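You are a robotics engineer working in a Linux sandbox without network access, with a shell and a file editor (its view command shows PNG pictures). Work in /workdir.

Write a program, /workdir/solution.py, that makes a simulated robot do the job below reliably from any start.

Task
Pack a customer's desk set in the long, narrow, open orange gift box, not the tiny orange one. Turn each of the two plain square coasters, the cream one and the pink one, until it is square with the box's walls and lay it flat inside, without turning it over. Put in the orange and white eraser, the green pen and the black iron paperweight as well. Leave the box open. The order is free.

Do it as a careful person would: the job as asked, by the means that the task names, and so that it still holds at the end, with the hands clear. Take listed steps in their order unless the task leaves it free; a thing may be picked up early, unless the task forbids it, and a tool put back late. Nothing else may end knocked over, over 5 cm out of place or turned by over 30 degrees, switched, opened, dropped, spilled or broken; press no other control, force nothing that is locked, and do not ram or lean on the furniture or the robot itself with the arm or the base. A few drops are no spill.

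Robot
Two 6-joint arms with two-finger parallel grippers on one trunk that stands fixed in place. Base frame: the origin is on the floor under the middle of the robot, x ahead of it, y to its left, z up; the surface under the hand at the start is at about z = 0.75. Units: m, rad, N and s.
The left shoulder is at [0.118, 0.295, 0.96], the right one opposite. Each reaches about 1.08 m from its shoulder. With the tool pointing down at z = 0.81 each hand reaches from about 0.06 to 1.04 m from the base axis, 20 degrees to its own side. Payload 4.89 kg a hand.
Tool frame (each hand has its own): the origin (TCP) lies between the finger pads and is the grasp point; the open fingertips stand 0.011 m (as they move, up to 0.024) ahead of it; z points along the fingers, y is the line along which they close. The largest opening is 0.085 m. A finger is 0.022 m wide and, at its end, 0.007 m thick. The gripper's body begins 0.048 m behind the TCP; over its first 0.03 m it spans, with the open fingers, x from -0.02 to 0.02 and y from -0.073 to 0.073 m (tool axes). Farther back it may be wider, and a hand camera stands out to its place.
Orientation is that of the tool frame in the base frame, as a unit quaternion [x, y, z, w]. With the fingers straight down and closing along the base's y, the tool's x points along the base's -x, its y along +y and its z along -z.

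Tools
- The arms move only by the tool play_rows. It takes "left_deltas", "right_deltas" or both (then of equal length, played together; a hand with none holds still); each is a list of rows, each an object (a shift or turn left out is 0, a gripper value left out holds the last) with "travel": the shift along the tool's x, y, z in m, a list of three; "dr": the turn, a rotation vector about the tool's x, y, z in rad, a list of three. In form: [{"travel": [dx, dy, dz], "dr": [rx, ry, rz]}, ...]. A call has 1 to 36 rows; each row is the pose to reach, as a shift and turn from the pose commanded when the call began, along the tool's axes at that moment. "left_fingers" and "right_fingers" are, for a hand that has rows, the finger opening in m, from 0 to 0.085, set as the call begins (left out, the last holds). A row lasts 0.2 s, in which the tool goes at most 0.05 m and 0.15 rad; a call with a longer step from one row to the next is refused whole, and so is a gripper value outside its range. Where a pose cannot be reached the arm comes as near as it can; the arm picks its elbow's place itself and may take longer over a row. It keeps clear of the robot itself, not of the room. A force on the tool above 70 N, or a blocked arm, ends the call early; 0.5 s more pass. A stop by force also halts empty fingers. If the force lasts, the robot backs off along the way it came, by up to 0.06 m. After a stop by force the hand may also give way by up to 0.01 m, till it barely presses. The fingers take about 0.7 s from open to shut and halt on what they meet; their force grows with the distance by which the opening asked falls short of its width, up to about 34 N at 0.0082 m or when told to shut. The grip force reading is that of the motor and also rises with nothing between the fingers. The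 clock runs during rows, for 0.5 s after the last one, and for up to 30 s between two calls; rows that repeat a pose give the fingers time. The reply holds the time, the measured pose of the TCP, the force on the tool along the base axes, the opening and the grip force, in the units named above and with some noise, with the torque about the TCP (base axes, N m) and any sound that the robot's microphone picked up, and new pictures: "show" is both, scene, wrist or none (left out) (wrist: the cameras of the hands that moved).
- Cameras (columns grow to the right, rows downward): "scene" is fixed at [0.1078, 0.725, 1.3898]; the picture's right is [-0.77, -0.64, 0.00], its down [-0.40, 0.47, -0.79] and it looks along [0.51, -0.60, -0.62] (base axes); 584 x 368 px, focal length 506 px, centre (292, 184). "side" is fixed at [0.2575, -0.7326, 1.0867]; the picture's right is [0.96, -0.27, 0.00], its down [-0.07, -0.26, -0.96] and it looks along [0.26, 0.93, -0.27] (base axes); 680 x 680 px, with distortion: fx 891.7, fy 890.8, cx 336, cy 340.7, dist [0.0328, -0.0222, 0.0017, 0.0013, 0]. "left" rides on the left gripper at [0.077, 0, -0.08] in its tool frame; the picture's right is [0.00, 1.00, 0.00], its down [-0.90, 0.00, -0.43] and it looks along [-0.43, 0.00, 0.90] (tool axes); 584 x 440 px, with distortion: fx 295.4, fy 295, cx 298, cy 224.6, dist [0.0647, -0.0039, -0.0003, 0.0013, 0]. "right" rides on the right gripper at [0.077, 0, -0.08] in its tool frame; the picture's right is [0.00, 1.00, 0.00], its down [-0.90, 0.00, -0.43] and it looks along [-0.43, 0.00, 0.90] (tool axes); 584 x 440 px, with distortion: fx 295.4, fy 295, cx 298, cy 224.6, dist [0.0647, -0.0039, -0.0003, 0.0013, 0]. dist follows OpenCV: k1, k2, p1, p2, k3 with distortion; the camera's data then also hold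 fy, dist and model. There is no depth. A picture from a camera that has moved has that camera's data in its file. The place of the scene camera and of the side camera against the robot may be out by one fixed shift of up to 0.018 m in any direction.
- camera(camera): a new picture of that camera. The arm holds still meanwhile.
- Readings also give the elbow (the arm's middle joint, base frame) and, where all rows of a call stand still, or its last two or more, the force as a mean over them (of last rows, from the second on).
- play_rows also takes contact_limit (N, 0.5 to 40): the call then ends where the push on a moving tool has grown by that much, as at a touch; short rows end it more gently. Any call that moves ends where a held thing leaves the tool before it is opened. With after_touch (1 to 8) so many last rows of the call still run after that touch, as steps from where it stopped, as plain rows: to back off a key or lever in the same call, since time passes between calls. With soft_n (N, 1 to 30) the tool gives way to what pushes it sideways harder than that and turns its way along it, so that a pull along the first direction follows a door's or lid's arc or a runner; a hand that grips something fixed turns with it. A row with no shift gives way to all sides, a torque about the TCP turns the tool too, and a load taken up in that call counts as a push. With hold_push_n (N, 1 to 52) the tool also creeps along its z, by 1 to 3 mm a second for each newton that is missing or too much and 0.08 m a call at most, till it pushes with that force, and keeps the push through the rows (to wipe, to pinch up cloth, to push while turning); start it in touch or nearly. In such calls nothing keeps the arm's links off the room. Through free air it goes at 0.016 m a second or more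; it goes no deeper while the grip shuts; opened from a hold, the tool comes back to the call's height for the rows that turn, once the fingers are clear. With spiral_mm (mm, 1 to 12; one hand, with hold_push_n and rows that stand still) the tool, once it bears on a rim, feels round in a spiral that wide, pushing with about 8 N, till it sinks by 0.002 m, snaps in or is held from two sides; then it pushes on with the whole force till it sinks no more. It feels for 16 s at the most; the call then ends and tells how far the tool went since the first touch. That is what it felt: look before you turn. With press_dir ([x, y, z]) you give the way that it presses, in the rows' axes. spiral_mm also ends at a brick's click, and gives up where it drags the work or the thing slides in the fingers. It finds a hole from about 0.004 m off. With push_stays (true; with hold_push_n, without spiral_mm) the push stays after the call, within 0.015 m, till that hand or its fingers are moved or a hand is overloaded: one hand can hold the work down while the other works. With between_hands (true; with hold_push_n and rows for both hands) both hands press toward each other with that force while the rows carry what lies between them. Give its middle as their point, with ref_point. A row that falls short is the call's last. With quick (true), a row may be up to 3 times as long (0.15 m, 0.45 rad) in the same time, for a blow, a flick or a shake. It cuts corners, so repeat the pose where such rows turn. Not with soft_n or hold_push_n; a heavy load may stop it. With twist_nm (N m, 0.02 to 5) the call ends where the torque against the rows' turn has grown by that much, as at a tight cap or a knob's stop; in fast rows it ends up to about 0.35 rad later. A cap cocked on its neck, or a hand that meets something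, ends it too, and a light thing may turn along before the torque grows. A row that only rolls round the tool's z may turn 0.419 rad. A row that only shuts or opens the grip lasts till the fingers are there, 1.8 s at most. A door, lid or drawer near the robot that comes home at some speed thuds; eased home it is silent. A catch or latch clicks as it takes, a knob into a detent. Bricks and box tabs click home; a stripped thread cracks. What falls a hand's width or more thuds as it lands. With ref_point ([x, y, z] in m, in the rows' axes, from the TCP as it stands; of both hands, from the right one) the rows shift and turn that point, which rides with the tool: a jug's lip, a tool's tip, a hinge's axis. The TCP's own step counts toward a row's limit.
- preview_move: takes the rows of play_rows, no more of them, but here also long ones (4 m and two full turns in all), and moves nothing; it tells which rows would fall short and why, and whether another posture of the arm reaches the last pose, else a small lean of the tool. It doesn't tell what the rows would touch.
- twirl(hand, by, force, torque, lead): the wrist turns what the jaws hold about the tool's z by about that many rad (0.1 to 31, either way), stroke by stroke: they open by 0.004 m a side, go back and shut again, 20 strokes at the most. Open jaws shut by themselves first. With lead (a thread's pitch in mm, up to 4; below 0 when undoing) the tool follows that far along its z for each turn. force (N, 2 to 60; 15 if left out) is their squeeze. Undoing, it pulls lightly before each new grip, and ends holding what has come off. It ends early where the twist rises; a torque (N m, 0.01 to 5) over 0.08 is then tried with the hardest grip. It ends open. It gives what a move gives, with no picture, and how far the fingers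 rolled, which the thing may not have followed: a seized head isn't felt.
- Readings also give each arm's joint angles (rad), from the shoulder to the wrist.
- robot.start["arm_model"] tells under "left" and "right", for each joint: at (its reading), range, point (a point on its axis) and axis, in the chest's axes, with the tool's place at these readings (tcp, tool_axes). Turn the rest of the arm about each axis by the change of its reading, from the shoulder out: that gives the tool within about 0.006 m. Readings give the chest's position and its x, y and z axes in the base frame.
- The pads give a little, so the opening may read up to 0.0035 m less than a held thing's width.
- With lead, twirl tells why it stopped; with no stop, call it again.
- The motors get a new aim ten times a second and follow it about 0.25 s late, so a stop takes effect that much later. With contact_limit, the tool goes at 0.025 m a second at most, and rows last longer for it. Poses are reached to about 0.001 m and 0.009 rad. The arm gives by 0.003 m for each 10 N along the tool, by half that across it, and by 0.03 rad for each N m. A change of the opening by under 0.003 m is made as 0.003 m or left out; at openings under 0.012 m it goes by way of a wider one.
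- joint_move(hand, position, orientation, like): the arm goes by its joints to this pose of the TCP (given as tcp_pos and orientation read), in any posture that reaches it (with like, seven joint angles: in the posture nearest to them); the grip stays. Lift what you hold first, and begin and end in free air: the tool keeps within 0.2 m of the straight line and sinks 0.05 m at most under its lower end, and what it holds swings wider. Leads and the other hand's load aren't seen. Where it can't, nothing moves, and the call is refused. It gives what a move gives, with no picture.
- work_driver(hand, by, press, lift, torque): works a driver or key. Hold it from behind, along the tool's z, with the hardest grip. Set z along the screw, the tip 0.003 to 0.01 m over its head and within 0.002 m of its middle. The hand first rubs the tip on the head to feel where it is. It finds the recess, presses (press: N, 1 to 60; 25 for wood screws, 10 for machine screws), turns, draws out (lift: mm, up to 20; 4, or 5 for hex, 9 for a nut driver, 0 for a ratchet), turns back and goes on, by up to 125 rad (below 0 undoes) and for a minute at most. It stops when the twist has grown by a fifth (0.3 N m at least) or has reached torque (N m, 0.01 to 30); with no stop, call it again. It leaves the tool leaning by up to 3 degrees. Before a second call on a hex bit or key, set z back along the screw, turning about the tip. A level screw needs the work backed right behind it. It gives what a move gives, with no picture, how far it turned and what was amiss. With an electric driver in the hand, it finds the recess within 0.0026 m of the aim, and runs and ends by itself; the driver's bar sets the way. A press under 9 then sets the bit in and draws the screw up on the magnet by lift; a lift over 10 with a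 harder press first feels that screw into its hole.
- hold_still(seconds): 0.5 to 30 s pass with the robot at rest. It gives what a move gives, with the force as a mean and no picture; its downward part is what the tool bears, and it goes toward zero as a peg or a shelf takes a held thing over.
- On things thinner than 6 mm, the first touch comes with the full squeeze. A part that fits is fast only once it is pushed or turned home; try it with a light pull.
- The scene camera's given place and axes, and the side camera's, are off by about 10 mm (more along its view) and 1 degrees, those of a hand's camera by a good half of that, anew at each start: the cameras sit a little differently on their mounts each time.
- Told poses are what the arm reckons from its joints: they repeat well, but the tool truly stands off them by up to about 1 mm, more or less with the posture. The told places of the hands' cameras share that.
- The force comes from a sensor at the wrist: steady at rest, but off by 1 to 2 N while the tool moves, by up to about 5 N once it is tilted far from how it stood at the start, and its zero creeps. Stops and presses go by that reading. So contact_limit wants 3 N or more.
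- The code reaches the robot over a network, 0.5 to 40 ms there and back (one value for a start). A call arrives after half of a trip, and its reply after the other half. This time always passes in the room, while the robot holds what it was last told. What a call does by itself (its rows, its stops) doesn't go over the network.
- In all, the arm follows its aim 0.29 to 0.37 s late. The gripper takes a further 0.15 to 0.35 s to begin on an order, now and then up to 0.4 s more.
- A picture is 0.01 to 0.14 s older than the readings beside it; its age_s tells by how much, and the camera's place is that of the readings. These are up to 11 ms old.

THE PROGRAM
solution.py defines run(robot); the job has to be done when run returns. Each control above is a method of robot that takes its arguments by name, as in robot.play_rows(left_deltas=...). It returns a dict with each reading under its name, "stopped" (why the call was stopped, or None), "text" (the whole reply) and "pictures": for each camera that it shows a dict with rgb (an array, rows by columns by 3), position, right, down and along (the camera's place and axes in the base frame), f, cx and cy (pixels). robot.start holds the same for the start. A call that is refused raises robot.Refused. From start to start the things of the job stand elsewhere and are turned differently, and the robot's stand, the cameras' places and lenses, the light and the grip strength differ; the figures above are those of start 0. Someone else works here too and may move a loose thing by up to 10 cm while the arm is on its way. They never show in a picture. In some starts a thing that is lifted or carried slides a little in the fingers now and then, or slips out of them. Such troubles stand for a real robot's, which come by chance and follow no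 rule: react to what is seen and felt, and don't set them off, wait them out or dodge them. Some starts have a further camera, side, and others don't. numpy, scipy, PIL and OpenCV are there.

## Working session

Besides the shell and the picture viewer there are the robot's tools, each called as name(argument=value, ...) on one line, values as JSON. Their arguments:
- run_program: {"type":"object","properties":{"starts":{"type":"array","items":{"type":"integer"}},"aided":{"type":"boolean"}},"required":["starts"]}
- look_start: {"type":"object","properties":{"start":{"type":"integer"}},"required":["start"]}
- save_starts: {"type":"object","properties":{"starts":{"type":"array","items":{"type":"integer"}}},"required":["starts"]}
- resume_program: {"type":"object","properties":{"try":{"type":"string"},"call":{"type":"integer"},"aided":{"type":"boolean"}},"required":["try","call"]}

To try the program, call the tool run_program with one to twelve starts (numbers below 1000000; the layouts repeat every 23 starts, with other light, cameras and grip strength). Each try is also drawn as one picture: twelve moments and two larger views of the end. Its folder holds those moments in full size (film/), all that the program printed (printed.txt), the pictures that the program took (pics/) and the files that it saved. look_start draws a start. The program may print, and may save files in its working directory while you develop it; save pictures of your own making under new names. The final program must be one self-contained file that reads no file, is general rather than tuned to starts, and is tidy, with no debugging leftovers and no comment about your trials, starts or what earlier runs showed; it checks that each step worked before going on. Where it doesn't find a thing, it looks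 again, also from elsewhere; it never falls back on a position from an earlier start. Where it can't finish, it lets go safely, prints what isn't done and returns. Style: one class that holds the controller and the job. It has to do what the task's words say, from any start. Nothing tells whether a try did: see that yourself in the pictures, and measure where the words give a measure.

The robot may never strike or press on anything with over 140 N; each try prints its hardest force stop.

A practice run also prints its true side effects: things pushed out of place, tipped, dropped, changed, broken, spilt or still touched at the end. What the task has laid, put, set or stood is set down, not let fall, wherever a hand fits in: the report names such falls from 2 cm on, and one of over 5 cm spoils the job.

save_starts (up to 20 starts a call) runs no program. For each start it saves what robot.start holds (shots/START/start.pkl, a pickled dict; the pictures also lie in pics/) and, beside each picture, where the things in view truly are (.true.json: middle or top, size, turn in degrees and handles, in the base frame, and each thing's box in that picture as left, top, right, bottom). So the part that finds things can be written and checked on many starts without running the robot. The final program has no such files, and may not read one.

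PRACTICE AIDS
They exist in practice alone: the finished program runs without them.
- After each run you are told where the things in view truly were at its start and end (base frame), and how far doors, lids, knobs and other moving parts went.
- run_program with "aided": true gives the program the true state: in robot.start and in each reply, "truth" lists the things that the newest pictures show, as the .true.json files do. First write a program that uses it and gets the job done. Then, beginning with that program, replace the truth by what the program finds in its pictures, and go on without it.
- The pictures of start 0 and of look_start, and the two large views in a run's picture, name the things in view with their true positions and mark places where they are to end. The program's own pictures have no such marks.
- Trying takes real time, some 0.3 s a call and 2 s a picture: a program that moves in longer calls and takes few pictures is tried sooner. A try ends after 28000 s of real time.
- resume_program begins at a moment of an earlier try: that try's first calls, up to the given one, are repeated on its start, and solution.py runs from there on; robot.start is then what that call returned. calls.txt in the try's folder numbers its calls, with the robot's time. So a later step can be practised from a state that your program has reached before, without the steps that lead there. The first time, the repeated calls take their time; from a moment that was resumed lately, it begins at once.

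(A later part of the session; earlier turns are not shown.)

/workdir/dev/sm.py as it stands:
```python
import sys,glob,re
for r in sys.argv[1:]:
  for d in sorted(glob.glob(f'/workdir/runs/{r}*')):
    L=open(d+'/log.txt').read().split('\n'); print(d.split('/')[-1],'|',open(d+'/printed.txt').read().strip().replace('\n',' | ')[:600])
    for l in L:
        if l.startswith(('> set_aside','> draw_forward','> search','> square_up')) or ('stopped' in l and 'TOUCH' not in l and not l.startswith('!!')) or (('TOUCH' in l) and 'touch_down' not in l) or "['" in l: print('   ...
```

run_program(starts=[26,27,28,29,30,31,32,33,34,36,37,38], aided=true)

```text
start 26: the program ran to its end; ended at 517 s after 262 calls; force stops 0; side effects: paperweight on the floor; paperweight was dropped, not set down; picture: runs/011_start26/film.png
truly, at the start (base frame, m): cream pulp coaster middle [0.564, -0.101, 0.751], turned -23.0 degrees; small persimmon gift box top [0.537, -0.334, 0.753], turned -88.0 degrees; pink pulp coaster middle [0.454, 0.066, 0.751], turned -66.0 degrees; pen middle [0.431, 0.304, 0.755], turned 84.0 degrees; eraser middle [0.576, 0.45, 0.756], turned 57.0 degrees; iron paperweight middle [0.782, 0.24, 0.77], turned 18.0 degrees; grass greeting card pack middle [0.585, 0.31, 0.753], turned -91.0 degrees; orange trinket box lid middle [0.708, -0.273, 0.857], turned -88.0 degrees; blossom letter envelope pack middle [0.877, -0.091, 0.967], turned -90.0 degrees; vine greeting card pack middle [0.7, 0.37, 0.753], turned -88.0 degrees; fern letter envelope pack middle [0.876, -0.105, 1.162], turned -90.0 degrees; scroll letter envelope pack middle [0.877, 0.378, 0.967], turned -90.0 degrees; orange trinket box middle [0.782, -0.27, 0.841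], turned -88.0 degrees; fern letter envelope pack middle [0.879, 0.061, 0.967], turned -90.0 degrees; lozenge letter envelope pack middle [0.879, 0.048, 1.163], turned -90.0 degrees; wave greeting card pack middle [0.482, 0.56, 0.753], turned -90.0 degrees
truly, at the end (base frame, m): cream pulp coaster middle [0.535, -0.285, 0.756], turned 92.0 degrees; small persimmon gift box top [0.537, -0.334, 0.753], turned -88.0 degrees; pink pulp coaster middle [0.536, -0.287, 0.754], turned 2.0 degrees; pen middle [0.536, -0.337, 0.761], turned -56.0 degrees; eraser middle [0.536, -0.283, 0.763], turned -44.0 degrees; iron paperweight middle [0.068, 0.581, 0.02], turned 22.0 degrees; small black vine gift box lid middle [0.508, -0.74, 0.787], turned -92.0 degrees; black trinket box lid middle [0.637, -0.732, 0.861], turned -89.0 degrees; small black vine gift box middle [0.508, -0.74, 0.778], turned -92.0 degrees; wave greeting card pack middle [0.483, 0.56, 0.753], turned -90.0 degrees; fern greeting card pack middle [0.48, 0.8, 0.753], turned -90.0 degrees; small persimmon gift box lid middle [0.6, -0.53, 0.772], turned 0.0 degrees; blossom greeting card pack middle [0.582, 0.6, 0.753], turned -87.0 degrees; large black vine gift box lid middle [0.675, -0.76, 0.795], turned -89.0 degrees; black trinket box middle [0.72, -0.73, 0.845], turned -89.0 degrees; large black vine gift box middle [0.675, -0.76, 0.785], turned -89.0 degrees
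truly, parts that move: twelfth counter door turns from 0 (shut) to 100 (open) degrees: 0 at the start, 0 to 0 on the way, 0 at the end; eleventh counter door turns from 0 (shut) to 100 (open) degrees: 0 at the start, 0 to 0 on the way, 0 at the end
paperweight: the left hand finds no clear way
paperweight: no paperweight is to be seen

start 27: the program ran to its end; ended at 401 s after 215 calls; force stops 0; side effects: none; picture: runs/011_start27/film.png
truly, at the start (base frame, m): cream pulp coaster middle [0.616, -0.071, 0.751], turned -35.0 degrees; small persimmon gift box top [0.541, -0.294, 0.753], turned -108.0 degrees; pink pulp coaster middle [0.613, 0.069, 0.751], turned 88.0 degrees; pen middle [0.684, 0.191, 0.755], turned -172.0 degrees; eraser middle [0.534, 0.195, 0.756], turned 9.0 degrees; iron paperweight middle [0.87, 0.23, 0.77], turned 123.0 degrees; lozenge letter envelope pack middle [0.927, 0.217, 0.967], turned -90.0 degrees; scroll letter envelope pack middle [0.927, 0.378, 0.967], turned -90.0 degrees; grass greeting card pack middle [0.635, 0.31, 0.753], turned -91.0 degrees; vine greeting card pack middle [0.75, 0.37, 0.753], turned -88.0 degrees; grass letter envelope pack middle [0.927, 0.367, 1.163], turned -90.0 degrees; scroll letter envelope pack middle [0.927, 0.205, 1.162], turned -90.0 degrees; orange trinket box lid middle [0.758, -0.273, 0.857], turned -88.0 degrees; fern letter envelope pack middle [0.929, 0.061, 0.967], turned -90.0 degrees; small persimmon gift box middle [0.541, -0.294, 0.778], turned -108.0 degrees; grass letter envelope pack middle [0.929, 0.538, 0.967], turned -90.0 degrees
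truly, at the end (base frame, m): cream pulp coaster middle [0.556, -0.248, 0.756], turned 72.0 degrees; small persimmon gift box top [0.541, -0.294, 0.753], turned -108.0 degrees; pink pulp coaster middle [0.556, -0.249, 0.754], turned 161.0 degrees; pen middle [0.541, -0.293, 0.761], turned 103.0 degrees; eraser middle [0.557, -0.247, 0.763], turned -64.0 degrees; iron paperweight middle [0.511, -0.346, 0.773], turned 73.0 degrees; small black vine gift box lid middle [0.558, -0.74, 0.787], turned -92.0 degrees; black trinket box lid middle [0.687, -0.732, 0.861], turned -89.0 degrees; small black vine gift box middle [0.558, -0.74, 0.778], turned -92.0 degrees; wave greeting card pack middle [0.532, 0.56, 0.753], turned -90.0 degrees; fern greeting card pack middle [0.53, 0.8, 0.753], turned -90.0 degrees; blossom greeting card pack middle [0.632, 0.6, 0.753], turned -87.0 degrees; small persimmon gift box lid middle [0.65, -0.53, 0.772], turned 0.0 degrees
truly, parts that move: twelfth counter door turns from 0 (shut) to 100 (open) degrees: 0 at the start, 0 to 0 on the way, 0 at the end; thirteenth counter door turns from 0 (shut) to 100 (open) degrees: 0 at the start, 0 to 0 on the way, 0 at the end; eleventh counter door turns from 0 (shut) to 100 (open) degrees: 0 at the start, 0 to 0 on the way, 0 at the end

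start 28: the program ran to its end; ended at 310 s after 177 calls; force stops 1, the hardest at 70 N; side effects: paperweight is still touched; picture: runs/011_start28/film.png
truly, at the start (base frame, m): cream pulp coaster middle [0.598, -0.065, 0.751], turned 139.0 degrees; small persimmon gift box top [0.539, -0.252, 0.753], turned -177.0 degrees; pink pulp coaster middle [0.593, 0.067, 0.751], turned -78.0 degrees; pen middle [0.53, 0.22, 0.755], turned 1.0 degrees; eraser middle [0.584, 0.154, 0.756], turned 118.0 degrees; iron paperweight middle [0.794, 0.259, 0.77], turned 57.0 degrees; orange trinket box lid middle [0.758, -0.223, 0.857], turned -88.0 degrees; orange trinket box middle [0.832, -0.22, 0.841], turned -88.0 degrees; large persimmon gift box lid middle [0.79, -0.255, 0.794], turned -89.0 degrees; scroll letter envelope pack middle [0.927, 0.428, 0.967], turned -90.0 degrees; grass greeting card pack middle [0.635, 0.36, 0.753], turned -91.0 degrees; vine greeting card pack middle [0.75, 0.42, 0.753], turned -88.0 degrees; lozenge letter envelope pack middle [0.927, 0.267, 0.967], turned -90.0 degrees; large persimmon gift box middle [0.79, -0.255, 0.784], turned -89.0 degrees; small persimmon gift box middle [0.539, -0.252, 0.778], turned -177.0 degrees; blossom letter envelope pack middle [0.927, -0.041, 0.967], turned -90.0 degrees
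truly, at the end (base frame, m): cream pulp coaster middle [0.593, -0.254, 0.756], turned -177.0 degrees; small persimmon gift box top [0.54, -0.252, 0.753], turned -177.0 degrees; pink pulp coaster middle [0.586, -0.249, 0.754], turned -87.0 degrees; pen middle [0.53, 0.22, 0.755], turned 1.0 degrees; eraser middle [0.584, 0.154, 0.756], turned 118.0 degrees; iron paperweight middle [0.518, -0.253, 0.981], turned 57.0 degrees; small persimmon gift box middle [0.54, -0.252, 0.778], turned -177.0 degrees; orange trinket box lid middle [0.758, -0.223, 0.857], turned -88.0 degrees; large persimmon gift box lid middle [0.79, -0.255, 0.794], turned -89.0 degrees; small black vine gift box lid middle [0.558, -0.69, 0.787], turned -92.0 degrees; small persimmon gift box lid middle [0.65, -0.48, 0.772], turned 0.0 degrees; orange trinket box middle [0.832, -0.22, 0.841], turned -88.0 degrees; large persimmon gift box middle [0.79, -0.255, 0.784], turned -89.0 degrees; black trinket box lid middle [0.687, -0.682, 0.861], turned -89.0 degrees; small black vine gift box middle [0.558, -0.69, 0.778], turned -92.0 degrees; lozenge postcard pack middle [0.929, -0.282, 1.054], turned -90.0 degrees
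truly, parts that move: twelfth counter door turns from 0 (shut) to 100 (open) degrees: 0 at the start, 0 to 0 on the way, 0 at the end; thirteenth counter door turns from 0 (shut) to 100 (open) degrees: 0 at the start, 0 to 0 on the way, 0 at the end
 ~~~~^^
  File "solution.py", line 989, in <lambda>
    steps += [(name, lambda name=name: self.pack_solid(name)) for name in GRIP]
                                       ~~~~~~~~~~~~~~~^^^^^^
  File "solution.py", line 1037, in w
    try: r = f(*a, **k)
             ~^^^^^^^^^
  File "solution.py", line 969, in pack_solid
    self.note_box(found[0][0] if found else self.see(self.look_at(box, 0.26, [plan.hand]), "box", around(box, 0.2))[0])
                                            ~~~~~~~~~~~~~~~~~~~~~~~~~~~~~~~~~~~~~~~~~~~~~~~~~~~~~~~~~~~~~~~~~~~~~~~^^^
IndexError: list index out of range

start 29: the program ran to its end; ended at 483 s after 250 calls; force stops 0; side effects: none; picture: runs/011_start29/film.png
truly, at the start (base frame, m): cream pulp coaster middle [0.61, -0.052, 0.751], turned -51.0 degrees; small persimmon gift box top [0.51, -0.282, 0.753], turned -84.0 degrees; pink pulp coaster middle [0.625, 0.167, 0.751], turned 88.0 degrees; pen middle [0.631, 0.261, 0.755], turned -176.0 degrees; eraser middle [0.531, 0.214, 0.756], turned 14.0 degrees; iron paperweight middle [0.831, 0.26, 0.77], turned 149.0 degrees; orange trinket box lid middle [0.758, -0.223, 0.857], turned -88.0 degrees; orange trinket box middle [0.832, -0.22, 0.841], turned -88.0 degrees; large persimmon gift box lid middle [0.79, -0.255, 0.794], turned -89.0 degrees; lozenge postcard pack middle [0.929, -0.282, 1.054], turned -90.0 degrees; large persimmon gift box middle [0.79, -0.255, 0.784], turned -89.0 degrees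; small persimmon gift box middle [0.51, -0.282, 0.778], turned -84.0 degrees; blossom letter envelope pack middle [0.927, -0.041, 0.967], turned -90.0 degrees; fern letter envelope pack middle [0.926, -0.055, 1.162], turned -90.0 degrees; grass greeting card pack middle [0.635, 0.36, 0.753], turned -91.0 degrees; scroll postcard pack middle [0.929, -0.272, 1.247], turned -90.0 degrees
truly, at the end (base frame, m): cream pulp coaster middle [0.505, -0.227, 0.754], turned 6.0 degrees; small persimmon gift box top [0.51, -0.279, 0.753], turned -85.0 degrees; pink pulp coaster middle [0.504, -0.231, 0.756], turned -174.0 degrees; pen middle [0.509, -0.28, 0.762], turned 128.0 degrees; eraser middle [0.507, -0.23, 0.763], turned -41.0 degrees; iron paperweight middle [0.502, -0.338, 0.773], turned 129.0 degrees; small black vine gift box lid middle [0.558, -0.69, 0.787], turned -92.0 degrees; small black vine gift box middle [0.558, -0.69, 0.778], turned -92.0 degrees; black trinket box lid middle [0.687, -0.682, 0.861], turned -89.0 degrees; small persimmon gift box lid middle [0.65, -0.48, 0.772], turned 0.0 degrees; large black vine gift box lid middle [0.725, -0.71, 0.795], turned -89.0 degrees
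truly, parts that move: twelfth counter door turns from 0 (shut) to 100 (open) degrees: 0 at the start, 0 to 0 on the way, 0 at the end; thirteenth counter door turns from 0 (shut) to 100 (open) degrees: 0 at the start, 0 to 0 on the way, 0 at the end; eleventh counter door turns from 0 (shut) to 100 (open) degrees: 0 at the start, 0 to 0 on the way, 0 at the end
second coaster: the right hand was stopped: stopped in row 4 (right hand): the held thing left the tool; the commanded pose is now the measured one
pen: the left hand was stopped: stopped in row 13 (left hand): the held thing left the tool; the commanded pose is now the measured one

start 30: the program ran to its end; ended at 374 s after 186 calls; force stops 0; side effects: none; picture: runs/011_start30/film.png
truly, at the start (base frame, m): cream pulp coaster middle [0.55, -0.03, 0.751], turned 169.0 degrees; small persimmon gift box top [0.561, -0.293, 0.753], turned -120.0 degrees; pink pulp coaster middle [0.55, 0.081, 0.751], turned 94.0 degrees; pen middle [0.676, 0.201, 0.755], turned -37.0 degrees; eraser middle [0.569, 0.234, 0.756], turned 126.0 degrees; iron paperweight middle [0.838, 0.257, 0.77], turned 166.0 degrees; orange trinket box lid middle [0.758, -0.223, 0.857], turned -88.0 degrees; scroll letter envelope pack middle [0.927, 0.428, 0.967], turned -90.0 degrees; grass letter envelope pack middle [0.927, 0.417, 1.163], turned -90.0 degrees; small persimmon gift box middle [0.561, -0.293, 0.778], turned -120.0 degrees; large persimmon gift box lid middle [0.79, -0.255, 0.794], turned -89.0 degrees; orange trinket box middle [0.832, -0.22, 0.841], turned -88.0 degrees; vine greeting card pack middle [0.75, 0.42, 0.753], turned -88.0 degrees; lozenge letter envelope pack middle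 [0.927, 0.267, 0.967], turned -90.0 degrees; grass greeting card pack middle [0.635, 0.36, 0.753], turned -91.0 degrees; grass letter envelope pack middle [0.929, 0.588, 0.967], turned -90.0 degrees
truly, at the end (base frame, m): cream pulp coaster middle [0.585, -0.252, 0.756], turned -121.0 degrees; small persimmon gift box top [0.561, -0.292, 0.753], turned -120.0 degrees; pink pulp coaster middle [0.585, -0.252, 0.754], turned 150.0 degrees; pen middle [0.557, -0.297, 0.761], turned -88.0 degrees; eraser middle [0.587, -0.251, 0.763], turned 104.0 degrees; iron paperweight middle [0.52, -0.336, 0.773], turned 108.0 degrees; small black vine gift box lid middle [0.558, -0.69, 0.787], turned -92.0 degrees; black trinket box lid middle [0.687, -0.682, 0.861], turned -89.0 degrees; small black vine gift box middle [0.558, -0.69, 0.778], turned -92.0 degrees; wave greeting card pack middle [0.532, 0.61, 0.753], turned -90.0 degrees; blossom greeting card pack middle [0.632, 0.65, 0.753], turned -87.0 degrees; fern greeting card pack middle [0.53, 0.85, 0.753], turned -90.0 degrees; small persimmon gift box lid middle [0.65, -0.48, 0.772], turned 0.0 degrees; large black vine gift box lid middle [0.725, -0.71, 0.795], turned -89.0 degrees
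truly, parts that move: twelfth counter door turns from 0 (shut) to 100 (open) degrees: 0 at the start, 0 to 0 on the way, 0 at the end; thirteenth counter door turns from 0 (shut) to 100 (open) degrees: 0 at the start, 0 to 0 on the way, 0 at the end

start 31: the program ran to its end; ended at 365 s after 182 calls; force stops 0; side effects: none; picture: runs/011_start31/film.png
truly, at the start (base frame, m): cream pulp coaster middle [0.492, -0.09, 0.751], turned -102.0 degrees; small persimmon gift box top [0.478, -0.294, 0.753], turned -71.0 degrees; pink pulp coaster middle [0.524, 0.107, 0.751], turned -26.0 degrees; pen middle [0.603, 0.182, 0.755], turned 86.0 degrees; eraser middle [0.679, 0.261, 0.756], turned -75.0 degrees; iron paperweight middle [0.814, 0.263, 0.77], turned -136.0 degrees; orange trinket box lid middle [0.708, -0.223, 0.857], turned -88.0 degrees; lozenge letter envelope pack middle [0.877, 0.267, 0.967], turned -90.0 degrees; scroll letter envelope pack middle [0.877, 0.428, 0.967], turned -90.0 degrees; large persimmon gift box lid middle [0.74, -0.255, 0.794], turned -89.0 degrees; orange trinket box middle [0.782, -0.22, 0.841], turned -88.0 degrees; scroll letter envelope pack middle [0.877, 0.255, 1.162], turned -90.0 degrees; small persimmon gift box middle [0.478, -0.294, 0.778], turned -71.0 degrees; large persimmon gift box middle [0.74, -0.255, 0.784], turned -89.0 degrees; grass greeting card pack middle [0.585, 0.36, 0.753], turned -91.0 degrees; vine greeting card pack middle [0.7, 0.42, 0.753], turned -88.0 degrees
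truly, at the end (base frame, m): cream pulp coaster middle [0.462, -0.25, 0.754], turned 19.0 degrees; small persimmon gift box top [0.478, -0.294, 0.753], turned -71.0 degrees; pink pulp coaster middle [0.462, -0.25, 0.756], turned 109.0 degrees; pen middle [0.476, -0.302, 0.76], turned -39.0 degrees; eraser middle [0.463, -0.248, 0.763], turned -27.0 degrees; iron paperweight middle [0.484, -0.355, 0.773], turned 123.0 degrees; small black vine gift box lid middle [0.508, -0.69, 0.787], turned -92.0 degrees; black trinket box lid middle [0.637, -0.682, 0.861], turned -89.0 degrees; small black vine gift box middle [0.508, -0.69, 0.778], turned -92.0 degrees; large black vine gift box lid middle [0.675, -0.71, 0.795], turned -89.0 degrees; small persimmon gift box lid middle [0.6, -0.48, 0.772], turned 0.0 degrees; black trinket box middle [0.72, -0.68, 0.845], turned -89.0 degrees; large black vine gift box middle [0.675, -0.71, 0.785], turned -89.0 degrees
truly, parts that move: twelfth counter door turns from 0 (shut) to 100 (open) degrees: 0 at the start, 0 to 0 on the way, 0 at the end; thirteenth counter door turns from 0 (shut) to 100 (open) degrees: 0 at the start, 0 to 0 on the way, 0 at the end

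start 32: the program ran to its end; ended at 448 s after 232 calls; force stops 0; side effects: none; picture: runs/011_start32/film.png
truly, at the start (base frame, m): cream pulp coaster middle [0.529, -0.127, 0.751], turned 15.0 degrees; small persimmon gift box top [0.549, -0.33, 0.753], turned -119.0 degrees; pink pulp coaster middle [0.591, 0.028, 0.751], turned 120.0 degrees; pen middle [0.773, 0.122, 0.755], turned -170.0 degrees; eraser middle [0.482, 0.359, 0.756], turned 62.0 degrees; iron paperweight middle [0.815, 0.227, 0.77], turned -118.0 degrees; orange trinket box lid middle [0.758, -0.273, 0.857], turned -88.0 degrees; orange trinket box middle [0.832, -0.27, 0.841], turned -88.0 degrees; small persimmon gift box middle [0.549, -0.33, 0.778], turned -119.0 degrees; grass greeting card pack middle [0.635, 0.31, 0.753], turned -91.0 degrees; large persimmon gift box lid middle [0.79, -0.305, 0.794], turned -89.0 degrees; lozenge letter envelope pack middle [0.927, 0.217, 0.967], turned -90.0 degrees; blossom letter envelope pack middle [0.927, -0.091, 0.967], turned -90.0 degrees; large persimmon gift box middle [0.79, -0.305, 0.784], turned -89.0 degrees; scroll letter envelope pack middle [0.927, 0.205, 1.162], turned -90.0 degrees; lozenge greeting card pack middle [0.79, 0.0, 0.753], turned -89.0 degrees
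truly, at the end (base frame, m): cream pulp coaster middle [0.573, -0.289, 0.754], turned 61.0 degrees; small persimmon gift box top [0.549, -0.33, 0.753], turned -119.0 degrees; pink pulp coaster middle [0.572, -0.289, 0.756], turned 151.0 degrees; pen middle [0.548, -0.331, 0.762], turned 93.0 degrees; eraser middle [0.573, -0.289, 0.763], turned -75.0 degrees; iron paperweight middle [0.508, -0.376, 0.773], turned -178.0 degrees; small black vine gift box lid middle [0.558, -0.74, 0.787], turned -92.0 degrees; black trinket box lid middle [0.687, -0.732, 0.861], turned -89.0 degrees; small black vine gift box middle [0.558, -0.74, 0.778], turned -92.0 degrees; wave greeting card pack middle [0.532, 0.56, 0.753], turned -90.0 degrees; fern greeting card pack middle [0.53, 0.8, 0.753], turned -90.0 degrees; small persimmon gift box lid middle [0.65, -0.53, 0.772], turned 0.0 degrees; blossom greeting card pack middle [0.632, 0.6, 0.753], turned -87.0 degrees
truly, parts that move: twelfth counter door turns from 0 (shut) to 100 (open) degrees: 0 at the start, 0 to 0 on the way, 0 at the end; thirteenth counter door turns from 0 (shut) to 100 (open) degrees: 0 at the start, 0 to 0 on the way, 0 at the end; eleventh counter door turns from 0 (shut) to 100 (open) degrees: 0 at the start, 0 to 0 on the way, 0 at the end
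first coaster: the right hand was stopped: stopped in row 5 (right hand): the held thing left the tool; the commanded pose is now the measured one
eraser: the left hand was stopped: stopped in row 20 (left hand): the held thing left the tool; the commanded pose is now the measured one

start 33: the program ran to its end; ended at 367 s after 187 calls; force stops 0; side effects: none; picture: runs/011_start33/film.png
truly, at the start (base frame, m): cream pulp coaster middle [0.554, -0.044, 0.751], turned 101.0 degrees; small persimmon gift box top [0.562, -0.241, 0.753], turned -47.0 degrees; pink pulp coaster middle [0.607, 0.124, 0.751], turned -56.0 degrees; pen middle [0.683, 0.237, 0.755], turned -146.0 degrees; eraser middle [0.51, 0.379, 0.756], turned 159.0 degrees; iron paperweight middle [0.805, 0.29, 0.77], turned -126.0 degrees; grass greeting card pack middle [0.635, 0.41, 0.753], turned -91.0 degrees; vine greeting card pack middle [0.75, 0.47, 0.753], turned -88.0 degrees; scroll letter envelope pack middle [0.927, 0.478, 0.967], turned -90.0 degrees; lozenge letter envelope pack middle [0.927, 0.317, 0.967], turned -90.0 degrees; orange trinket box lid middle [0.758, -0.173, 0.857], turned -88.0 degrees; grass letter envelope pack middle [0.927, 0.467, 1.163], turned -90.0 degrees; small persimmon gift box middle [0.562, -0.241, 0.778], turned -47.0 degrees; scroll letter envelope pack middle [0.927, 0.305, 1.162], turned -90.0 degrees; wave greeting card pack middle [0.532, 0.66, 0.753], turned -90.0 degrees; blossom greeting card pack middle [0.632, 0.7, 0.753], turned -87.0 degrees
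truly, at the end (base frame, m): cream pulp coaster middle [0.529, -0.206, 0.754], turned -138.0 degrees; small persimmon gift box top [0.562, -0.241, 0.753], turned -47.0 degrees; pink pulp coaster middle [0.529, -0.207, 0.756], turned 42.0 degrees; pen middle [0.561, -0.242, 0.762], turned 164.0 degrees; eraser middle [0.53, -0.204, 0.763], turned 176.0 degrees; iron paperweight middle [0.592, -0.293, 0.773], turned 162.0 degrees; small black vine gift box lid middle [0.558, -0.64, 0.787], turned -92.0 degrees; black trinket box lid middle [0.687, -0.632, 0.861], turned -89.0 degrees; small black vine gift box middle [0.558, -0.64, 0.778], turned -92.0 degrees; large black vine gift box lid middle [0.725, -0.66, 0.795], turned -89.0 degrees; fern greeting card pack middle [0.53, 0.9, 0.753], turned -90.0 degrees
truly, parts that move: twelfth counter door turns from 0 (shut) to 100 (open) degrees: 0 at the start, 0 to 0 on the way, 0 at the end; eleventh counter door turns from 0 (shut) to 100 (open) degrees: 0 at the start, 0 to 0 on the way, 0 at the end

start 34: the program ran to its end; ended at 346 s after 178 calls; force stops 0; side effects: none; picture: runs/011_start34/film.png
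truly, at the start (base frame, m): cream pulp coaster middle [0.589, -0.024, 0.751], turned -97.0 degrees; small persimmon gift box top [0.612, -0.233, 0.753], turned 113.0 degrees; pink pulp coaster middle [0.567, 0.098, 0.751], turned -161.0 degrees; pen middle [0.589, 0.214, 0.755], turned -22.0 degrees; eraser middle [0.558, 0.383, 0.756], turned 154.0 degrees; iron paperweight middle [0.89, 0.262, 0.77], turned 68.0 degrees; grass greeting card pack middle [0.685, 0.36, 0.753], turned -91.0 degrees; vine greeting card pack middle [0.8, 0.42, 0.753], turned -88.0 degrees; wave greeting card pack middle [0.582, 0.61, 0.753], turned -90.0 degrees; small persimmon gift box middle [0.612, -0.233, 0.778], turned 113.0 degrees; orange trinket box lid middle [0.808, -0.223, 0.857], turned -88.0 degrees; blossom greeting card pack middle [0.682, 0.65, 0.753], turned -87.0 degrees; scroll letter envelope pack middle [0.977, 0.428, 0.967], turned -90.0 degrees; lozenge letter envelope pack middle [0.977, 0.267, 0.967], turned -90.0 degrees; large persimmon gift box lid middle [0.84, -0.255, 0.794], turned -89.0 degrees; fern letter envelope pack middle [0.976, -0.055, 1.162], turned -90.0 degrees
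truly, at the end (base frame, m): cream pulp coaster middle [0.593, -0.19, 0.754], turned 23.0 degrees; small persimmon gift box top [0.612, -0.233, 0.753], turned 113.0 degrees; pink pulp coaster middle [0.594, -0.19, 0.756], turned -67.0 degrees; pen middle [0.61, -0.241, 0.76], turned -35.0 degrees; eraser middle [0.594, -0.188, 0.763], turned 157.0 degrees; iron paperweight middle [0.623, -0.294, 0.773], turned -31.0 degrees; small black vine gift box lid middle [0.608, -0.69, 0.787], turned -92.0 degrees; small black vine gift box middle [0.608, -0.69, 0.778], turned -92.0 degrees; wave greeting card pack middle [0.582, 0.61, 0.753], turned -90.0 degrees; black trinket box lid middle [0.737, -0.682, 0.861], turned -89.0 degrees; fern greeting card pack middle [0.58, 0.85, 0.753], turned -90.0 degrees; blossom greeting card pack middle [0.682, 0.65, 0.753], turned -87.0 degrees
truly, parts that move: twelfth counter door turns from 0 (shut) to 100 (open) degrees: 0 at the start, 0 to 0 on the way, 0 at the end; eleventh counter door turns from 0 (shut) to 100 (open) degrees: 0 at the start, 0 to 0 on the way, 0 at the end

start 36: the program ran to its end; ended at 400 s after 209 calls; force stops 0; side effects: none; picture: runs/011_start36/film.png
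truly, at the start (base frame, m): cream pulp coaster middle [0.553, -0.028, 0.751], turned 1.0 degrees; small persimmon gift box top [0.599, -0.293, 0.753], turned -82.0 degrees; pink pulp coaster middle [0.497, 0.068, 0.751], turned -84.0 degrees; pen middle [0.515, 0.176, 0.755], turned -5.0 degrees; eraser middle [0.756, 0.269, 0.756], turned -52.0 degrees; iron paperweight middle [0.866, 0.189, 0.77], turned 16.0 degrees; orange trinket box lid middle [0.758, -0.223, 0.857], turned -88.0 degrees; orange trinket box middle [0.832, -0.22, 0.841], turned -88.0 degrees; large persimmon gift box lid middle [0.79, -0.255, 0.794], turned -89.0 degrees; lozenge postcard pack middle [0.929, -0.282, 1.054], turned -90.0 degrees; small persimmon gift box middle [0.599, -0.293, 0.778], turned -82.0 degrees; grass letter envelope pack middle [0.927, 0.417, 1.163], turned -90.0 degrees; blossom letter envelope pack middle [0.927, -0.041, 0.967], turned -90.0 degrees; fern letter envelope pack middle [0.926, -0.055, 1.162], turned -90.0 degrees; scroll letter envelope pack middle [0.927, 0.428, 0.967], turned -90.0 degrees; grass greeting card pack middle [0.635, 0.36, 0.753], turned -91.0 degrees
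truly, at the end (base frame, m): cream pulp coaster middle [0.593, -0.247, 0.756], turned 98.0 degrees; small persimmon gift box top [0.599, -0.293, 0.753], turned -82.0 degrees; pink pulp coaster middle [0.594, -0.247, 0.754], turned 8.0 degrees; pen middle [0.598, -0.296, 0.762], turned -50.0 degrees; eraser middle [0.593, -0.245, 0.763], turned -38.0 degrees; iron paperweight middle [0.594, -0.354, 0.773], turned -7.0 degrees; small black vine gift box lid middle [0.558, -0.69, 0.787], turned -92.0 degrees; black trinket box lid middle [0.687, -0.682, 0.861], turned -89.0 degrees; small black vine gift box middle [0.558, -0.69, 0.778], turned -92.0 degrees; wave greeting card pack middle [0.532, 0.61, 0.753], turned -90.0 degrees; blossom greeting card pack middle [0.632, 0.65, 0.753], turned -87.0 degrees; fern greeting card pack middle [0.53, 0.85, 0.753], turned -90.0 degrees; small persimmon gift box lid middle [0.65, -0.48, 0.772], turned 0.0 degrees; large black vine gift box lid middle [0.725, -0.71, 0.795], turned -89.0 degrees
truly, parts that move: twelfth counter door turns from 0 (shut) to 100 (open) degrees: 0 at the start, 0 to 0 on the way, 0 at the end; eleventh counter door turns from 0 (shut) to 100 (open) degrees: 0 at the start, 0 to 0 on the way, 0 at the end

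start 37: the program ran to its end; ended at 378 s after 195 calls; force stops 1, the hardest at 70 N; side effects: none; picture: runs/011_start37/film.png
truly, at the start (base frame, m): cream pulp coaster middle [0.51, -0.172, 0.751], turned 163.0 degrees; small persimmon gift box top [0.587, -0.358, 0.753], turned 89.0 degrees; pink pulp coaster middle [0.501, -0.008, 0.751], turned 91.0 degrees; pen middle [0.596, 0.099, 0.755], turned 168.0 degrees; eraser middle [0.496, 0.263, 0.756], turned -112.0 degrees; iron paperweight middle [0.837, 0.188, 0.77], turned -16.0 degrees; orange trinket box lid middle [0.758, -0.323, 0.857], turned -88.0 degrees; grass greeting card pack middle [0.635, 0.26, 0.753], turned -91.0 degrees; small persimmon gift box middle [0.587, -0.358, 0.778], turned 89.0 degrees; orange trinket box middle [0.832, -0.32, 0.841], turned -88.0 degrees; large persimmon gift box lid middle [0.79, -0.355, 0.794], turned -89.0 degrees; vine greeting card pack middle [0.75, 0.32, 0.753], turned -88.0 degrees; scroll letter envelope pack middle [0.927, 0.328, 0.967], turned -90.0 degrees; lozenge letter envelope pack middle [0.927, 0.167, 0.967], turned -90.0 degrees; large persimmon gift box middle [0.79, -0.355, 0.784], turned -89.0 degrees; blossom letter envelope pack middle [0.927, -0.141, 0.967], turned -90.0 degrees
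truly, at the end (base frame, m): cream pulp coaster middle [0.588, -0.31, 0.756], turned -91.0 degrees; small persimmon gift box top [0.587, -0.357, 0.753], turned 89.0 degrees; pink pulp coaster middle [0.588, -0.312, 0.754], turned 179.0 degrees; pen middle [0.586, -0.36, 0.761], turned 121.0 degrees; eraser middle [0.588, -0.309, 0.763], turned 133.0 degrees; iron paperweight middle [0.575, -0.417, 0.773], turned -47.0 degrees; small black vine gift box lid middle [0.558, -0.79, 0.787], turned -92.0 degrees; fern greeting card pack middle [0.53, 0.75, 0.753], turned -90.0 degrees; black trinket box lid middle [0.687, -0.782, 0.861], turned -89.0 degrees; small black vine gift box middle [0.558, -0.79, 0.778], turned -92.0 degrees; wave greeting card pack middle [0.532, 0.51, 0.753], turned -90.0 degrees; small persimmon gift box lid middle [0.65, -0.58, 0.772], turned 0.0 degrees; blossom greeting card pack middle [0.632, 0.55, 0.753], turned -87.0 degrees
truly, parts that move: twelfth counter door turns from 0 (shut) to 100 (open) degrees: 0 at the start, 0 to 0 on the way, 0 at the end; eleventh counter door turns from 0 (shut) to 100 (open) degrees: 0 at the start, 0 to 0 on the way, 0 at the end; thirteenth counter door turns from 0 (shut) to 100 (open) degrees: 0 at the start, 0 to 0 on the way, 0 at the end

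start 38: the program ran to its end; ended at 446 s after 230 calls; force stops 0; side effects: none; picture: runs/011_start38/film.png
truly, at the start (base frame, m): cream pulp coaster middle [0.662, -0.136, 0.751], turned -104.0 degrees; small persimmon gift box top [0.592, -0.301, 0.753], turned 17.0 degrees; pink pulp coaster middle [0.609, 0.063, 0.751], turned -64.0 degrees; pen middle [0.877, 0.216, 0.755], turned 7.0 degrees; eraser middle [0.543, 0.296, 0.756], turned -17.0 degrees; iron paperweight middle [0.889, 0.141, 0.77], turned 26.0 degrees; grass greeting card pack middle [0.685, 0.31, 0.753], turned -91.0 degrees; small persimmon gift box middle [0.592, -0.301, 0.778], turned 17.0 degrees; vine greeting card pack middle [0.8, 0.37, 0.753], turned -88.0 degrees; orange trinket box lid middle [0.808, -0.273, 0.857], turned -88.0 degrees; lozenge letter envelope pack middle [0.977, 0.217, 0.967], turned -90.0 degrees; wave greeting card pack middle [0.582, 0.56, 0.753], turned -90.0 degrees; scroll letter envelope pack middle [0.977, 0.378, 0.967], turned -90.0 degrees; large persimmon gift box lid middle [0.84, -0.305, 0.794], turned -89.0 degrees; orange trinket box middle [0.882, -0.27, 0.841], turned -88.0 degrees; scroll letter envelope pack middle [0.977, 0.205, 1.162], turned -90.0 degrees
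truly, at the end (base frame, m): cream pulp coaster middle [0.642, -0.284, 0.756], turned -73.0 degrees; small persimmon gift box top [0.592, -0.301, 0.753], turned 17.0 degrees; pink pulp coaster middle [0.638, -0.286, 0.754], turned -73.0 degrees; pen middle [0.588, -0.303, 0.761], turned 49.0 degrees; eraser middle [0.639, -0.289, 0.763], turned 61.0 degrees; iron paperweight middle [0.532, -0.305, 0.773], turned 72.0 degrees; small black vine gift box lid middle [0.608, -0.74, 0.787], turned -92.0 degrees; small black vine gift box middle [0.608, -0.74, 0.778], turned -92.0 degrees; wave greeting card pack middle [0.582, 0.56, 0.753], turned -90.0 degrees; black trinket box lid middle [0.737, -0.732, 0.861], turned -89.0 degrees; fern greeting card pack middle [0.58, 0.8, 0.753], turned -90.0 degrees
truly, parts that move: twelfth counter door turns from 0 (shut) to 100 (open) degrees: 0 at the start, 0 to 0 on the way, 0 at the end; thirteenth counter door turns from 0 (shut) to 100 (open) degrees: 0 at the start, 0 to 0 on the way, 0 at the end; eleventh counter door turns from 0 (shut) to 100 (open) degrees: 0 at the start, 0 to 0 on the way, 0 at the end
```

```bash
cd /workdir; python3 dev/sm.py 011_ | cut -c1-300
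```

```text
011_start26 | paperweight: the left hand finds no clear way | paperweight: no paperweight is to be seen
    > search paperweight
      #161 move<travel l 13 t316 {'left_fingers': 0.085} [0.5566 0.2497 1.006 ] [  0. -10.   0.] F [0.9, -0.4, 0.6] w 0.0848 g 0.0  ['heard: thud, thud, thud']
011_start27 | 
    > set_aside paperweight
011_start28 | ~~~~^^ |   File "solution.py", line 989, in <lambda> |     steps += [(name, lambda name=name: self.pack_solid(name)) for name in GRIP] |                                        ~~~~~~~~~~~~~~~^^^^^^ |   File "solution.py", line 1037, in w |     try: r = f(*a, **k) |              ~^^^^^^
      #63 slide<w r 2 t102 {'hold_push_n': 6} [0.4969 0.0666 0.7713] [-0. -0.  0.] F [-1.1, 0.0, 2.3] w 0.0605 g 0.2 stopped in row 2 (right hand): the force on the tool passed its limit at 70 N (the readings are from after the stop); the commanded pose is now the measured one 
011_start29 | second coaster: the right hand was stopped: stopped in row 4 (right hand): the held thing left the tool; the commanded pose is now the measured one | pen: the left hand was stopped: stopped in row 13 (left hand): the held thing left the tool; the commanded pose is now the measured one
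      #138 move<scoop r 4 t245  [0.4801 0.1252 0.8655] [-91.  -0.  45.] F [-1.3, -1.9, 0.0] w 0.0 g 18.4 stopped in row 4 (right hand): the held thing left the tool; the commanded pose is now the measured one 
      #220 move<travel l 20 t413  [0.5764 0.0077 0.8544] [-23.   0.   0.] F [0.1, 0.1, -0.8] w 0.0 g 19.7 stopped in row 13 (left hand): the held thing left the tool; the commanded pose is now the measured one 
    > search pen
011_start30 | 
011_start31 | 
011_start32 | first coaster: the right hand was stopped: stopped in row 5 (right hand): the held thing left the tool; the commanded pose is now the measured one | eraser: the left hand was stopped: stopped in row 20 (left hand): the held thing left the tool; the commanded pose is now the measured on
      #62 move<travel r 12 t107  [ 0.5031 -0.1776  0.89  ] [-71.  -0.  45.] F [2.5, 1.0, 2.2] w 0.0 g 28.2 stopped in row 5 (right hand): the held thing left the tool; the commanded pose is now the measured one 
      #187 move<travel l 20 t353  [ 0.5383 -0.0503  0.8547] [-24.  -0.   0.] F [-0.5, 0.3, 1.0] w 0.0 g 25.5 stopped in row 20 (left hand): the held thing left the tool; the commanded pose is now the measured one 
    > search eraser
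011_start33 | 
011_start34 | 
011_start36 | 
    > set_aside paperweight
011_start37 | 
      #93 slide<w r 5 t169 {'hold_push_n': 6} [ 0.4914 -0.1735  0.7711] [ 0. -0. -0.] F [-0.9, -0.7, 2.0] w 0.0604 g 0.3 stopped in row 5 (right hand): the force on the tool passed its limit at 70 N (the readings are from after the stop); the commanded pose is now the measured one 
011_start38 | 
    > search coaster
    > set_aside pen
```

```bash
cd /workdir; sed -n '/pack_solid paperweight/,/thud/p' runs/011_start26/log.txt | cut -c1-260; echo; grep -B9 -A4 "70 N" runs/011_start28/log.txt | cut -c1-200; grep -B6 -A8 "70 N" runs/011_start37/log.txt | cut -c1-200
```

```text
> pack_solid paperweight
> pick paperweight [ 0.5253 -0.3926  1.6054] 0.753
  #142 move<travel r 12 t272  [ 0.4008 -0.6508  1.1005] [0. 0. 0.] F [0.7, 0.4, -0.9] w 0.0852 g 0.0  
  #143 move<travel l 18 t276 {'left_fingers': 0.085} [0.7605 0.2407 0.8953] [ 0. 10.  0.] F [0.4, -0.6, 0.4] w 0.0852 g 0.1  
> picture left
  #144 move<picture l 2 t278  [0.7604 0.2408 0.8951] [ 0. 10.  0.] F [0.3, -0.4, 0.4] w 0.0852 g 0.1  
  #145 camera left
   find paperweight [0.7812 0.2401 0.0051] q0.94 err(-0.8 0.1 0.0)
  #146 move<pick l 6 t279 {'left_fingers': 0.038} [0.7709 0.2402 0.837 ] [-0. 10.  0.] F [0.4, 0.0, 0.2] w 0.038 g 0.2  
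  #147 move<pick l 1 t282 {'contact_limit': 5} [0.7779 0.2404 0.7981] [-0. 10.  0.] F [0.1, -0.4, 0.7] w 0.038 g 0.1  
  #148 move<fingers l 1 t283 {'left_fingers': 0.0} [0.7778 0.2403 0.7981] [-0. 10.  0.] F [-0.6, -0.3, 1.1] w 0.0192 g 37.3  
  #149 move<pick l 5 t285  [0.7694 0.24   0.8465] [-0. 10.  0.] F [-0.4, 0.3, -2.7] w 0.0192 g 36.4  
< pick namespace(hand='left', grip=array([0.7779, 0.2401, 0.7979, 0.    , 0.1745, 0.    ]), place=array([ 0.7812,  0.2401, -0.034 ]), turn=np.float64(3.141592653589793))
  #150 move<travel l 20 t289  [0.531  0.0212 0.8717] [-30.  10.  -0.] F [0.7, -0.3, -2.8] w 0.0192 g 36.4  
  #151 move<travel l 17 t294  [ 0.5247 -0.389   0.8711] [-86.  10.   0.] F [-0.2, -0.1, -2.5] w 0.0192 g 36.9  
> picture left
  #152 move<picture l 2 t295  [ 0.5247 -0.389   0.8721] [-86.  10.   0.] F [-0.3, -0.2, -3.0] w 0.0192 g 36.0  
  #153 camera left paperweight[0.526, -0.393, 0.844] y-67 t0
   find box [ 0.5384 -0.3725  1.6028] q0.20 err(1.4 -38.5 -0.2)
!! pack_solid RuntimeError('the left hand finds no clear way')
> let_go
  #154 let_go<w l 6 t297  [ 0.5245 -0.3895  0.9313] [-86.  10.   0.] F [0.7, -0.5, -2.6] w 0.0192 g 36.8  
> pack_solid paperweight
> search paperweight
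  #155 move<travel l 20 t302  [0.4237 0.4778 1.0703] [-15.   2.   0.] F [0.3, -0.3, -2.7] w 0.0192 g 36.8  
  #156 move<travel l 4 t303  [0.4    0.6507 1.1001] [ 0. -0. -0.] F [0.4, 0.0, -3.7] w 0.0192 g 36.7  
  #157 move<travel r 18 t308 {'right_fingers': 0.085} [0.5577 0.0004 1.0054] [  0. -10.   0.] F [1.0, 0.0, -0.7] w 0.0852 g 0.1  
> picture right
  #158 move<picture r 2 t309  [0.5576 0.0003 1.0056] [  0. -10.   0.] F [1.1, -0.1, -1.0] w 0.0852 g 0.1  
  #159 camera right paperweight[0.399, 0.65, 1.071] y19 t10
   find paperweight
  #160 move<travel r 18 t313  [ 0.3972 -0.6492  1.1004] [-0. -0.  0.] F [1.3, 0.9, -1.5] w 0.0852 g 0.0  
  #161 move<travel l 13 t316 {'left_fingers': 0.085} [0.5566 0.2497 1.006 ] [  0. -10.   0.] F [0.9, -0.4, 0.6] w 0.0848 g 0.0  ['heard: thud, thud, thud']

  #55 move<travel r 5 t92 {'right_fingers': 0.06} [0.4985 0.0673 0.8408] [ 1. -0. -0.] F [-0.5, -0.1, -0.1] w 0.0605 g 0.0  
  #56 touch_down<slide r 6 t94 {'contact_limit': 5} [0.4979 0.0672 0.7834] [ 1.  0. -0.] F [-0.3, -0.1, 0.3] w 0.0605 g 0.0  
  #57 touch_down<slide r 11 t97 {'contact_limit': 3} [0.4985 0.0673 0.7715] [ 1.  0. -0.] F [-0.3, 0.0, 0.4] w 0.0605 g 0.1 stopped in row 9 (right hand): TOUCH; the commanded pose now lies on the row
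> picture right
  #58 move<picture r 2 t98  [0.4985 0.0673 0.7715] [ 1.  0. -0.] F [-0.4, 0.1, 0.2] w 0.0605 g 0.1  
  #59 camera right
  #60 slide<w r 3 t99 {'hold_push_n': 6} [0.4986 0.0675 0.7712] [ 1.  0. -0.] F [-1.5, -0.3, 6.2] w 0.0607 g 1.2  
  #61 slide<w r 2 t100 {'hold_push_n': 6} [0.4987 0.0671 0.7712] [1. 0. 0.] F [-0.4, 0.5, 6.3] w 0.0607 g 1.0  
  #62 slide<w r 2 t101 {'hold_push_n': 6} [0.4977 0.0668 0.7711] [ 0. -0.  0.] F [-1.1, 0.4, 5.8] w 0.0607 g 0.7  
  #63 slide<w r 2 t102 {'hold_push_n': 6} [0.4969 0.0666 0.7713] [-0. -0.  0.] F [-1.1, 0.0, 2.3] w 0.0605 g 0.2 stopped in row 2 (right hand): the force on the tool passed its limit at 70 N (the read
  #64 move<slide r 4 t104  [0.4966 0.0666 0.8418] [ 0. -0.  0.] F [-0.3, 0.5, -0.4] w 0.0605 g 0.0  
  #65 move<travel r 5 t105 {'right_fingers': 0.085} [0.5145 0.0668 0.9666] [ -0. -10.  -0.] F [0.6, 0.2, -0.6] w 0.0853 g 0.1  
> picture right
  #66 move<picture r 2 t106  [0.5145 0.0668 0.9665] [ -0. -10.  -0.] F [0.4, 0.2, -0.5] w 0.0853 g 0.0  
> picture right
  #88 move<picture r 2 t162  [ 0.5235 -0.1772  0.7712] [-17.  -0.  -0.] F [-0.6, 0.2, 0.6] w 0.0604 g 0.1  
  #89 camera right
  #90 slide<w r 3 t163 {'hold_push_n': 6} [ 0.5237 -0.177   0.7707] [-17.  -0.  -0.] F [-2.2, 0.3, 7.0] w 0.0612 g 1.1  
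  #91 slide<w r 2 t164 {'hold_push_n': 6} [ 0.5235 -0.1773  0.7708] [-17.   0.   0.] F [-0.1, 0.6, 5.7] w 0.0609 g 0.3  
  #92 slide<w r 11 t167 {'hold_push_n': 6} [ 0.5169 -0.1737  0.7705] [-0.  0.  0.] F [1.5, -0.1, 6.1] w 0.0612 g 1.8  
  #93 slide<w r 5 t169 {'hold_push_n': 6} [ 0.4914 -0.1735  0.7711] [ 0. -0. -0.] F [-0.9, -0.7, 2.0] w 0.0604 g 0.3 stopped in row 5 (right hand): the force on the tool passed its limit at 70 N (the 
  #94 move<slide r 4 t171  [ 0.4911 -0.1732  0.8413] [ 0. -0. -0.] F [-0.4, -0.7, 0.0] w 0.0604 g 0.1  
  #95 move<travel r 5 t172 {'right_fingers': 0.085} [ 0.5139 -0.1731  0.9663] [  0. -10.   0.] F [-1.0, 0.3, 0.6] w 0.0852 g 0.1  
> picture right
  #96 move<picture r 2 t173  [ 0.5137 -0.1732  0.9663] [  0. -10.   0.] F [-0.8, 0.5, 0.7] w 0.0852 g 0.2  
  #97 camera right cream[0.487, -0.171, 0.751] y164 t0
   find coaster [ 0.4856 -0.1722  1.2903] q1.00 err(-1.4 -1.2 -0.1)
> plan_slide [ 0.4856 -0.1722  1.2903]
< plan_slide namespace(cost=np.float64(0.02083683791688441), path=[array([ 0.4856, -0.1722, -0.2805]), array([ 0.4856, -0.1722, -0.2805]), array([ 0.4856, -0.1722, -0.0023]), array([ 0.4759, -0.1721, 
```

```bash
cd /workdir; tail -42 runs/011_start28/log.txt | head -24 | cut -c1-220; for r in 29 32; do echo == $r; grep -B3 -A9 "r .*held thing left" runs/011_start$r/log.txt | grep -v "^!!\|^> pict" | cut -c1-220 | head -24; done
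```

```text
> pick paperweight [ 0.4796 -0.2427  0.0615] 0.753
  #163 move<travel r 13 t285  [ 0.4009 -0.6503  1.102 ] [0. 0. 0.] F [-0.2, -0.1, -0.1] w 0.0848 g 0.1  
  #164 move<travel l 18 t290 {'left_fingers': 0.085} [0.7721 0.2585 0.8959] [ 0. 10.  0.] F [-0.4, 0.1, 0.2] w 0.0853 g 0.0  
> picture left
  #165 move<picture l 2 t291  [0.7723 0.2587 0.8957] [ 0. 10.  0.] F [-0.2, -0.1, -0.1] w 0.0853 g 0.0  
  #166 camera left
   find paperweight [0.7934 0.2587 0.0173] q0.94 err(-0.6 -0.3 -0.0)
  #167 move<pick l 6 t293 {'left_fingers': 0.038} [0.7835 0.2591 0.837 ] [-0. 10. -0.] F [-0.1, -0.2, 0.3] w 0.0385 g 0.0  
  #168 move<pick l 1 t295 {'contact_limit': 5} [0.7901 0.2587 0.7982] [ 0. 10.  0.] F [-0.7, 0.2, 0.6] w 0.0385 g 0.2  
  #169 move<fingers l 1 t296 {'left_fingers': 0.0} [0.7901 0.2588 0.7982] [ 0. 10.  0.] F [-0.3, -0.5, 0.7] w 0.0192 g 25.5  
  #170 move<pick l 5 t298  [0.7806 0.2585 0.8469] [ 0. 10. -0.] F [-0.3, -0.6, -3.7] w 0.0192 g 25.1  
< pick namespace(hand='left', grip=array([0.79  , 0.2587, 0.7979, 0.    , 0.1745, 0.    ]), place=array([ 0.7934,  0.2587, -0.0122]), turn=np.float64(0.5235987755982988))
  #171 move<travel l 20 t303  [ 0.5394 -0.1392  0.8711] [27. 10.  0.] F [-0.4, 0.5, -3.5] w 0.0192 g 26.3  
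  #172 move<travel l 5 t304  [ 0.4769 -0.2451  0.8717] [34. 10. -0.] F [0.4, 0.1, -2.8] w 0.0192 g 25.0  
> picture left
  #173 move<picture l 2 t305  [ 0.477  -0.2447  0.8716] [34. 10. -0.] F [0.6, 0.0, -2.9] w 0.0192 g 25.9  
  #174 camera left paperweight[0.48, -0.243, 0.844] y91 t1
   find box
  #175 move<travel l 13 t309  [ 0.5171 -0.2527  1.0087] [0. 5. 0.] F [-0.8, -0.1, -2.5] w 0.0192 g 25.4  
> picture left
  #176 move<picture l 2 t310  [ 0.517  -0.253   1.0089] [0. 5. 0.] F [-0.4, 0.0, -2.7] w 0.0192 g 25.8  
  #177 camera left paperweight[0.518, -0.253, 0.981] y57 t5
   find box [ 0.5398 -0.2517  0.0597] q0.39 err(-0.2 0.3 0.4)
!! pack_solid IndexError('list index out of range')
== 29
  #135 move<scoop r 6 t240 {'contact_limit': 4} [0.4437 0.1258 0.7625] [-91.   0.  45.] F [-1.2, -1.8, 0.1] w 0.0359 g 0.0  
  #136 move<scoop r 7 t242  [0.4596 0.1251 0.8164] [-91.  -0.  45.] F [-1.3, -1.6, -0.2] w 0.0363 g 0.1  
  #137 move<fingers r 1 t244 {'right_fingers': 0.0} [0.4595 0.1252 0.8161] [-91.  -0.  45.] F [-0.8, -1.8, 2.1] w 0.0019 g 17.8  
  #138 move<scoop r 4 t245  [0.4801 0.1252 0.8655] [-91.  -0.  45.] F [-1.3, -1.9, 0.0] w 0.0 g 18.4 stopped in row 4 (right hand): the held thing left the tool; the commanded pose is now the measured one 
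> let_go
  #139 let_go<w r 6 t247  [0.48   0.1248 0.9256] [-91.  -0.  45.] F [-1.4, -2.0, -0.6] w 0.0 g 18.0  
> pack_coaster 1
  #140 move<travel r 21 t252 {'right_fingers': 0.085} [0.6012 0.0196 0.9666] [  0. -10.  -0.] F [0.2, -0.1, 0.0] w 0.0851 g 0.1  
  #141 move<picture r 2 t253  [0.6011 0.0196 0.9667] [  0. -10.  -0.] F [0.2, 0.0, 0.1] w 0.0851 g 0.0  
  #142 camera right pink[0.477, 0.124, 0.751] y90 t0
   find coaster [ 0.478   0.1243 -0.0043] q0.74 err(1.0 0.3 -0.2)
> plan_slide [ 0.478   0.1243 -0.0043]
== 32
  #59 move<scoop r 7 t103  [ 0.4614 -0.1289  0.8152] [-87.  -0.  45.] F [1.3, 0.6, 2.8] w 0.0358 g 0.0  
  #60 move<fingers r 1 t104 {'right_fingers': 0.0} [ 0.4619 -0.1287  0.8162] [-87.  -0.  46.] F [3.1, 0.3, 4.7] w 0.0019 g 31.5  
  #61 move<scoop r 4 t106  [ 0.4817 -0.1279  0.8654] [-87.  -0.  45.] F [2.4, 0.7, 2.1] w 0.0019 g 31.3  
  #62 move<travel r 12 t107  [ 0.5031 -0.1776  0.89  ] [-71.  -0.  45.] F [2.5, 1.0, 2.2] w 0.0 g 28.2 stopped in row 5 (right hand): the held thing left the tool; the commanded pose is now the measured one 
> let_go
> pack_coaster 0
  #63 move<travel r 19 t112 {'right_fingers': 0.085} [ 0.6002 -0.0302  0.967 ] [ -0. -10.  -0.] F [-1.6, 0.3, -0.3] w 0.0851 g 0.0  
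  #64 move<picture r 2 t113  [ 0.6001 -0.0303  0.9668] [ -0. -10.  -0.] F [-1.7, 0.1, -0.6] w 0.0851 g 0.0  
  #65 camera right cream[0.489, -0.141, 0.751] y10 t0
   find coaster [ 0.489  -0.1409  0.1768] q1.00 err(-0.0 0.1 0.1) [0.5913 0.028  0.5167] q1.00 err(0.3 0.0 -0.4)
> plan_slide [ 0.489  -0.1409  0.1768]
< plan_slide namespace(cost=np.float64(0.01916143447162776), path=[array([ 0.489 , -0.1409,  0.1768]), array([ 0.489 , -0.1409,  0.1768]), array([ 0.489 , -0.1409,  0.0008]), array([ 0.4769, -0.1409,  0.0008])], blocked=
```

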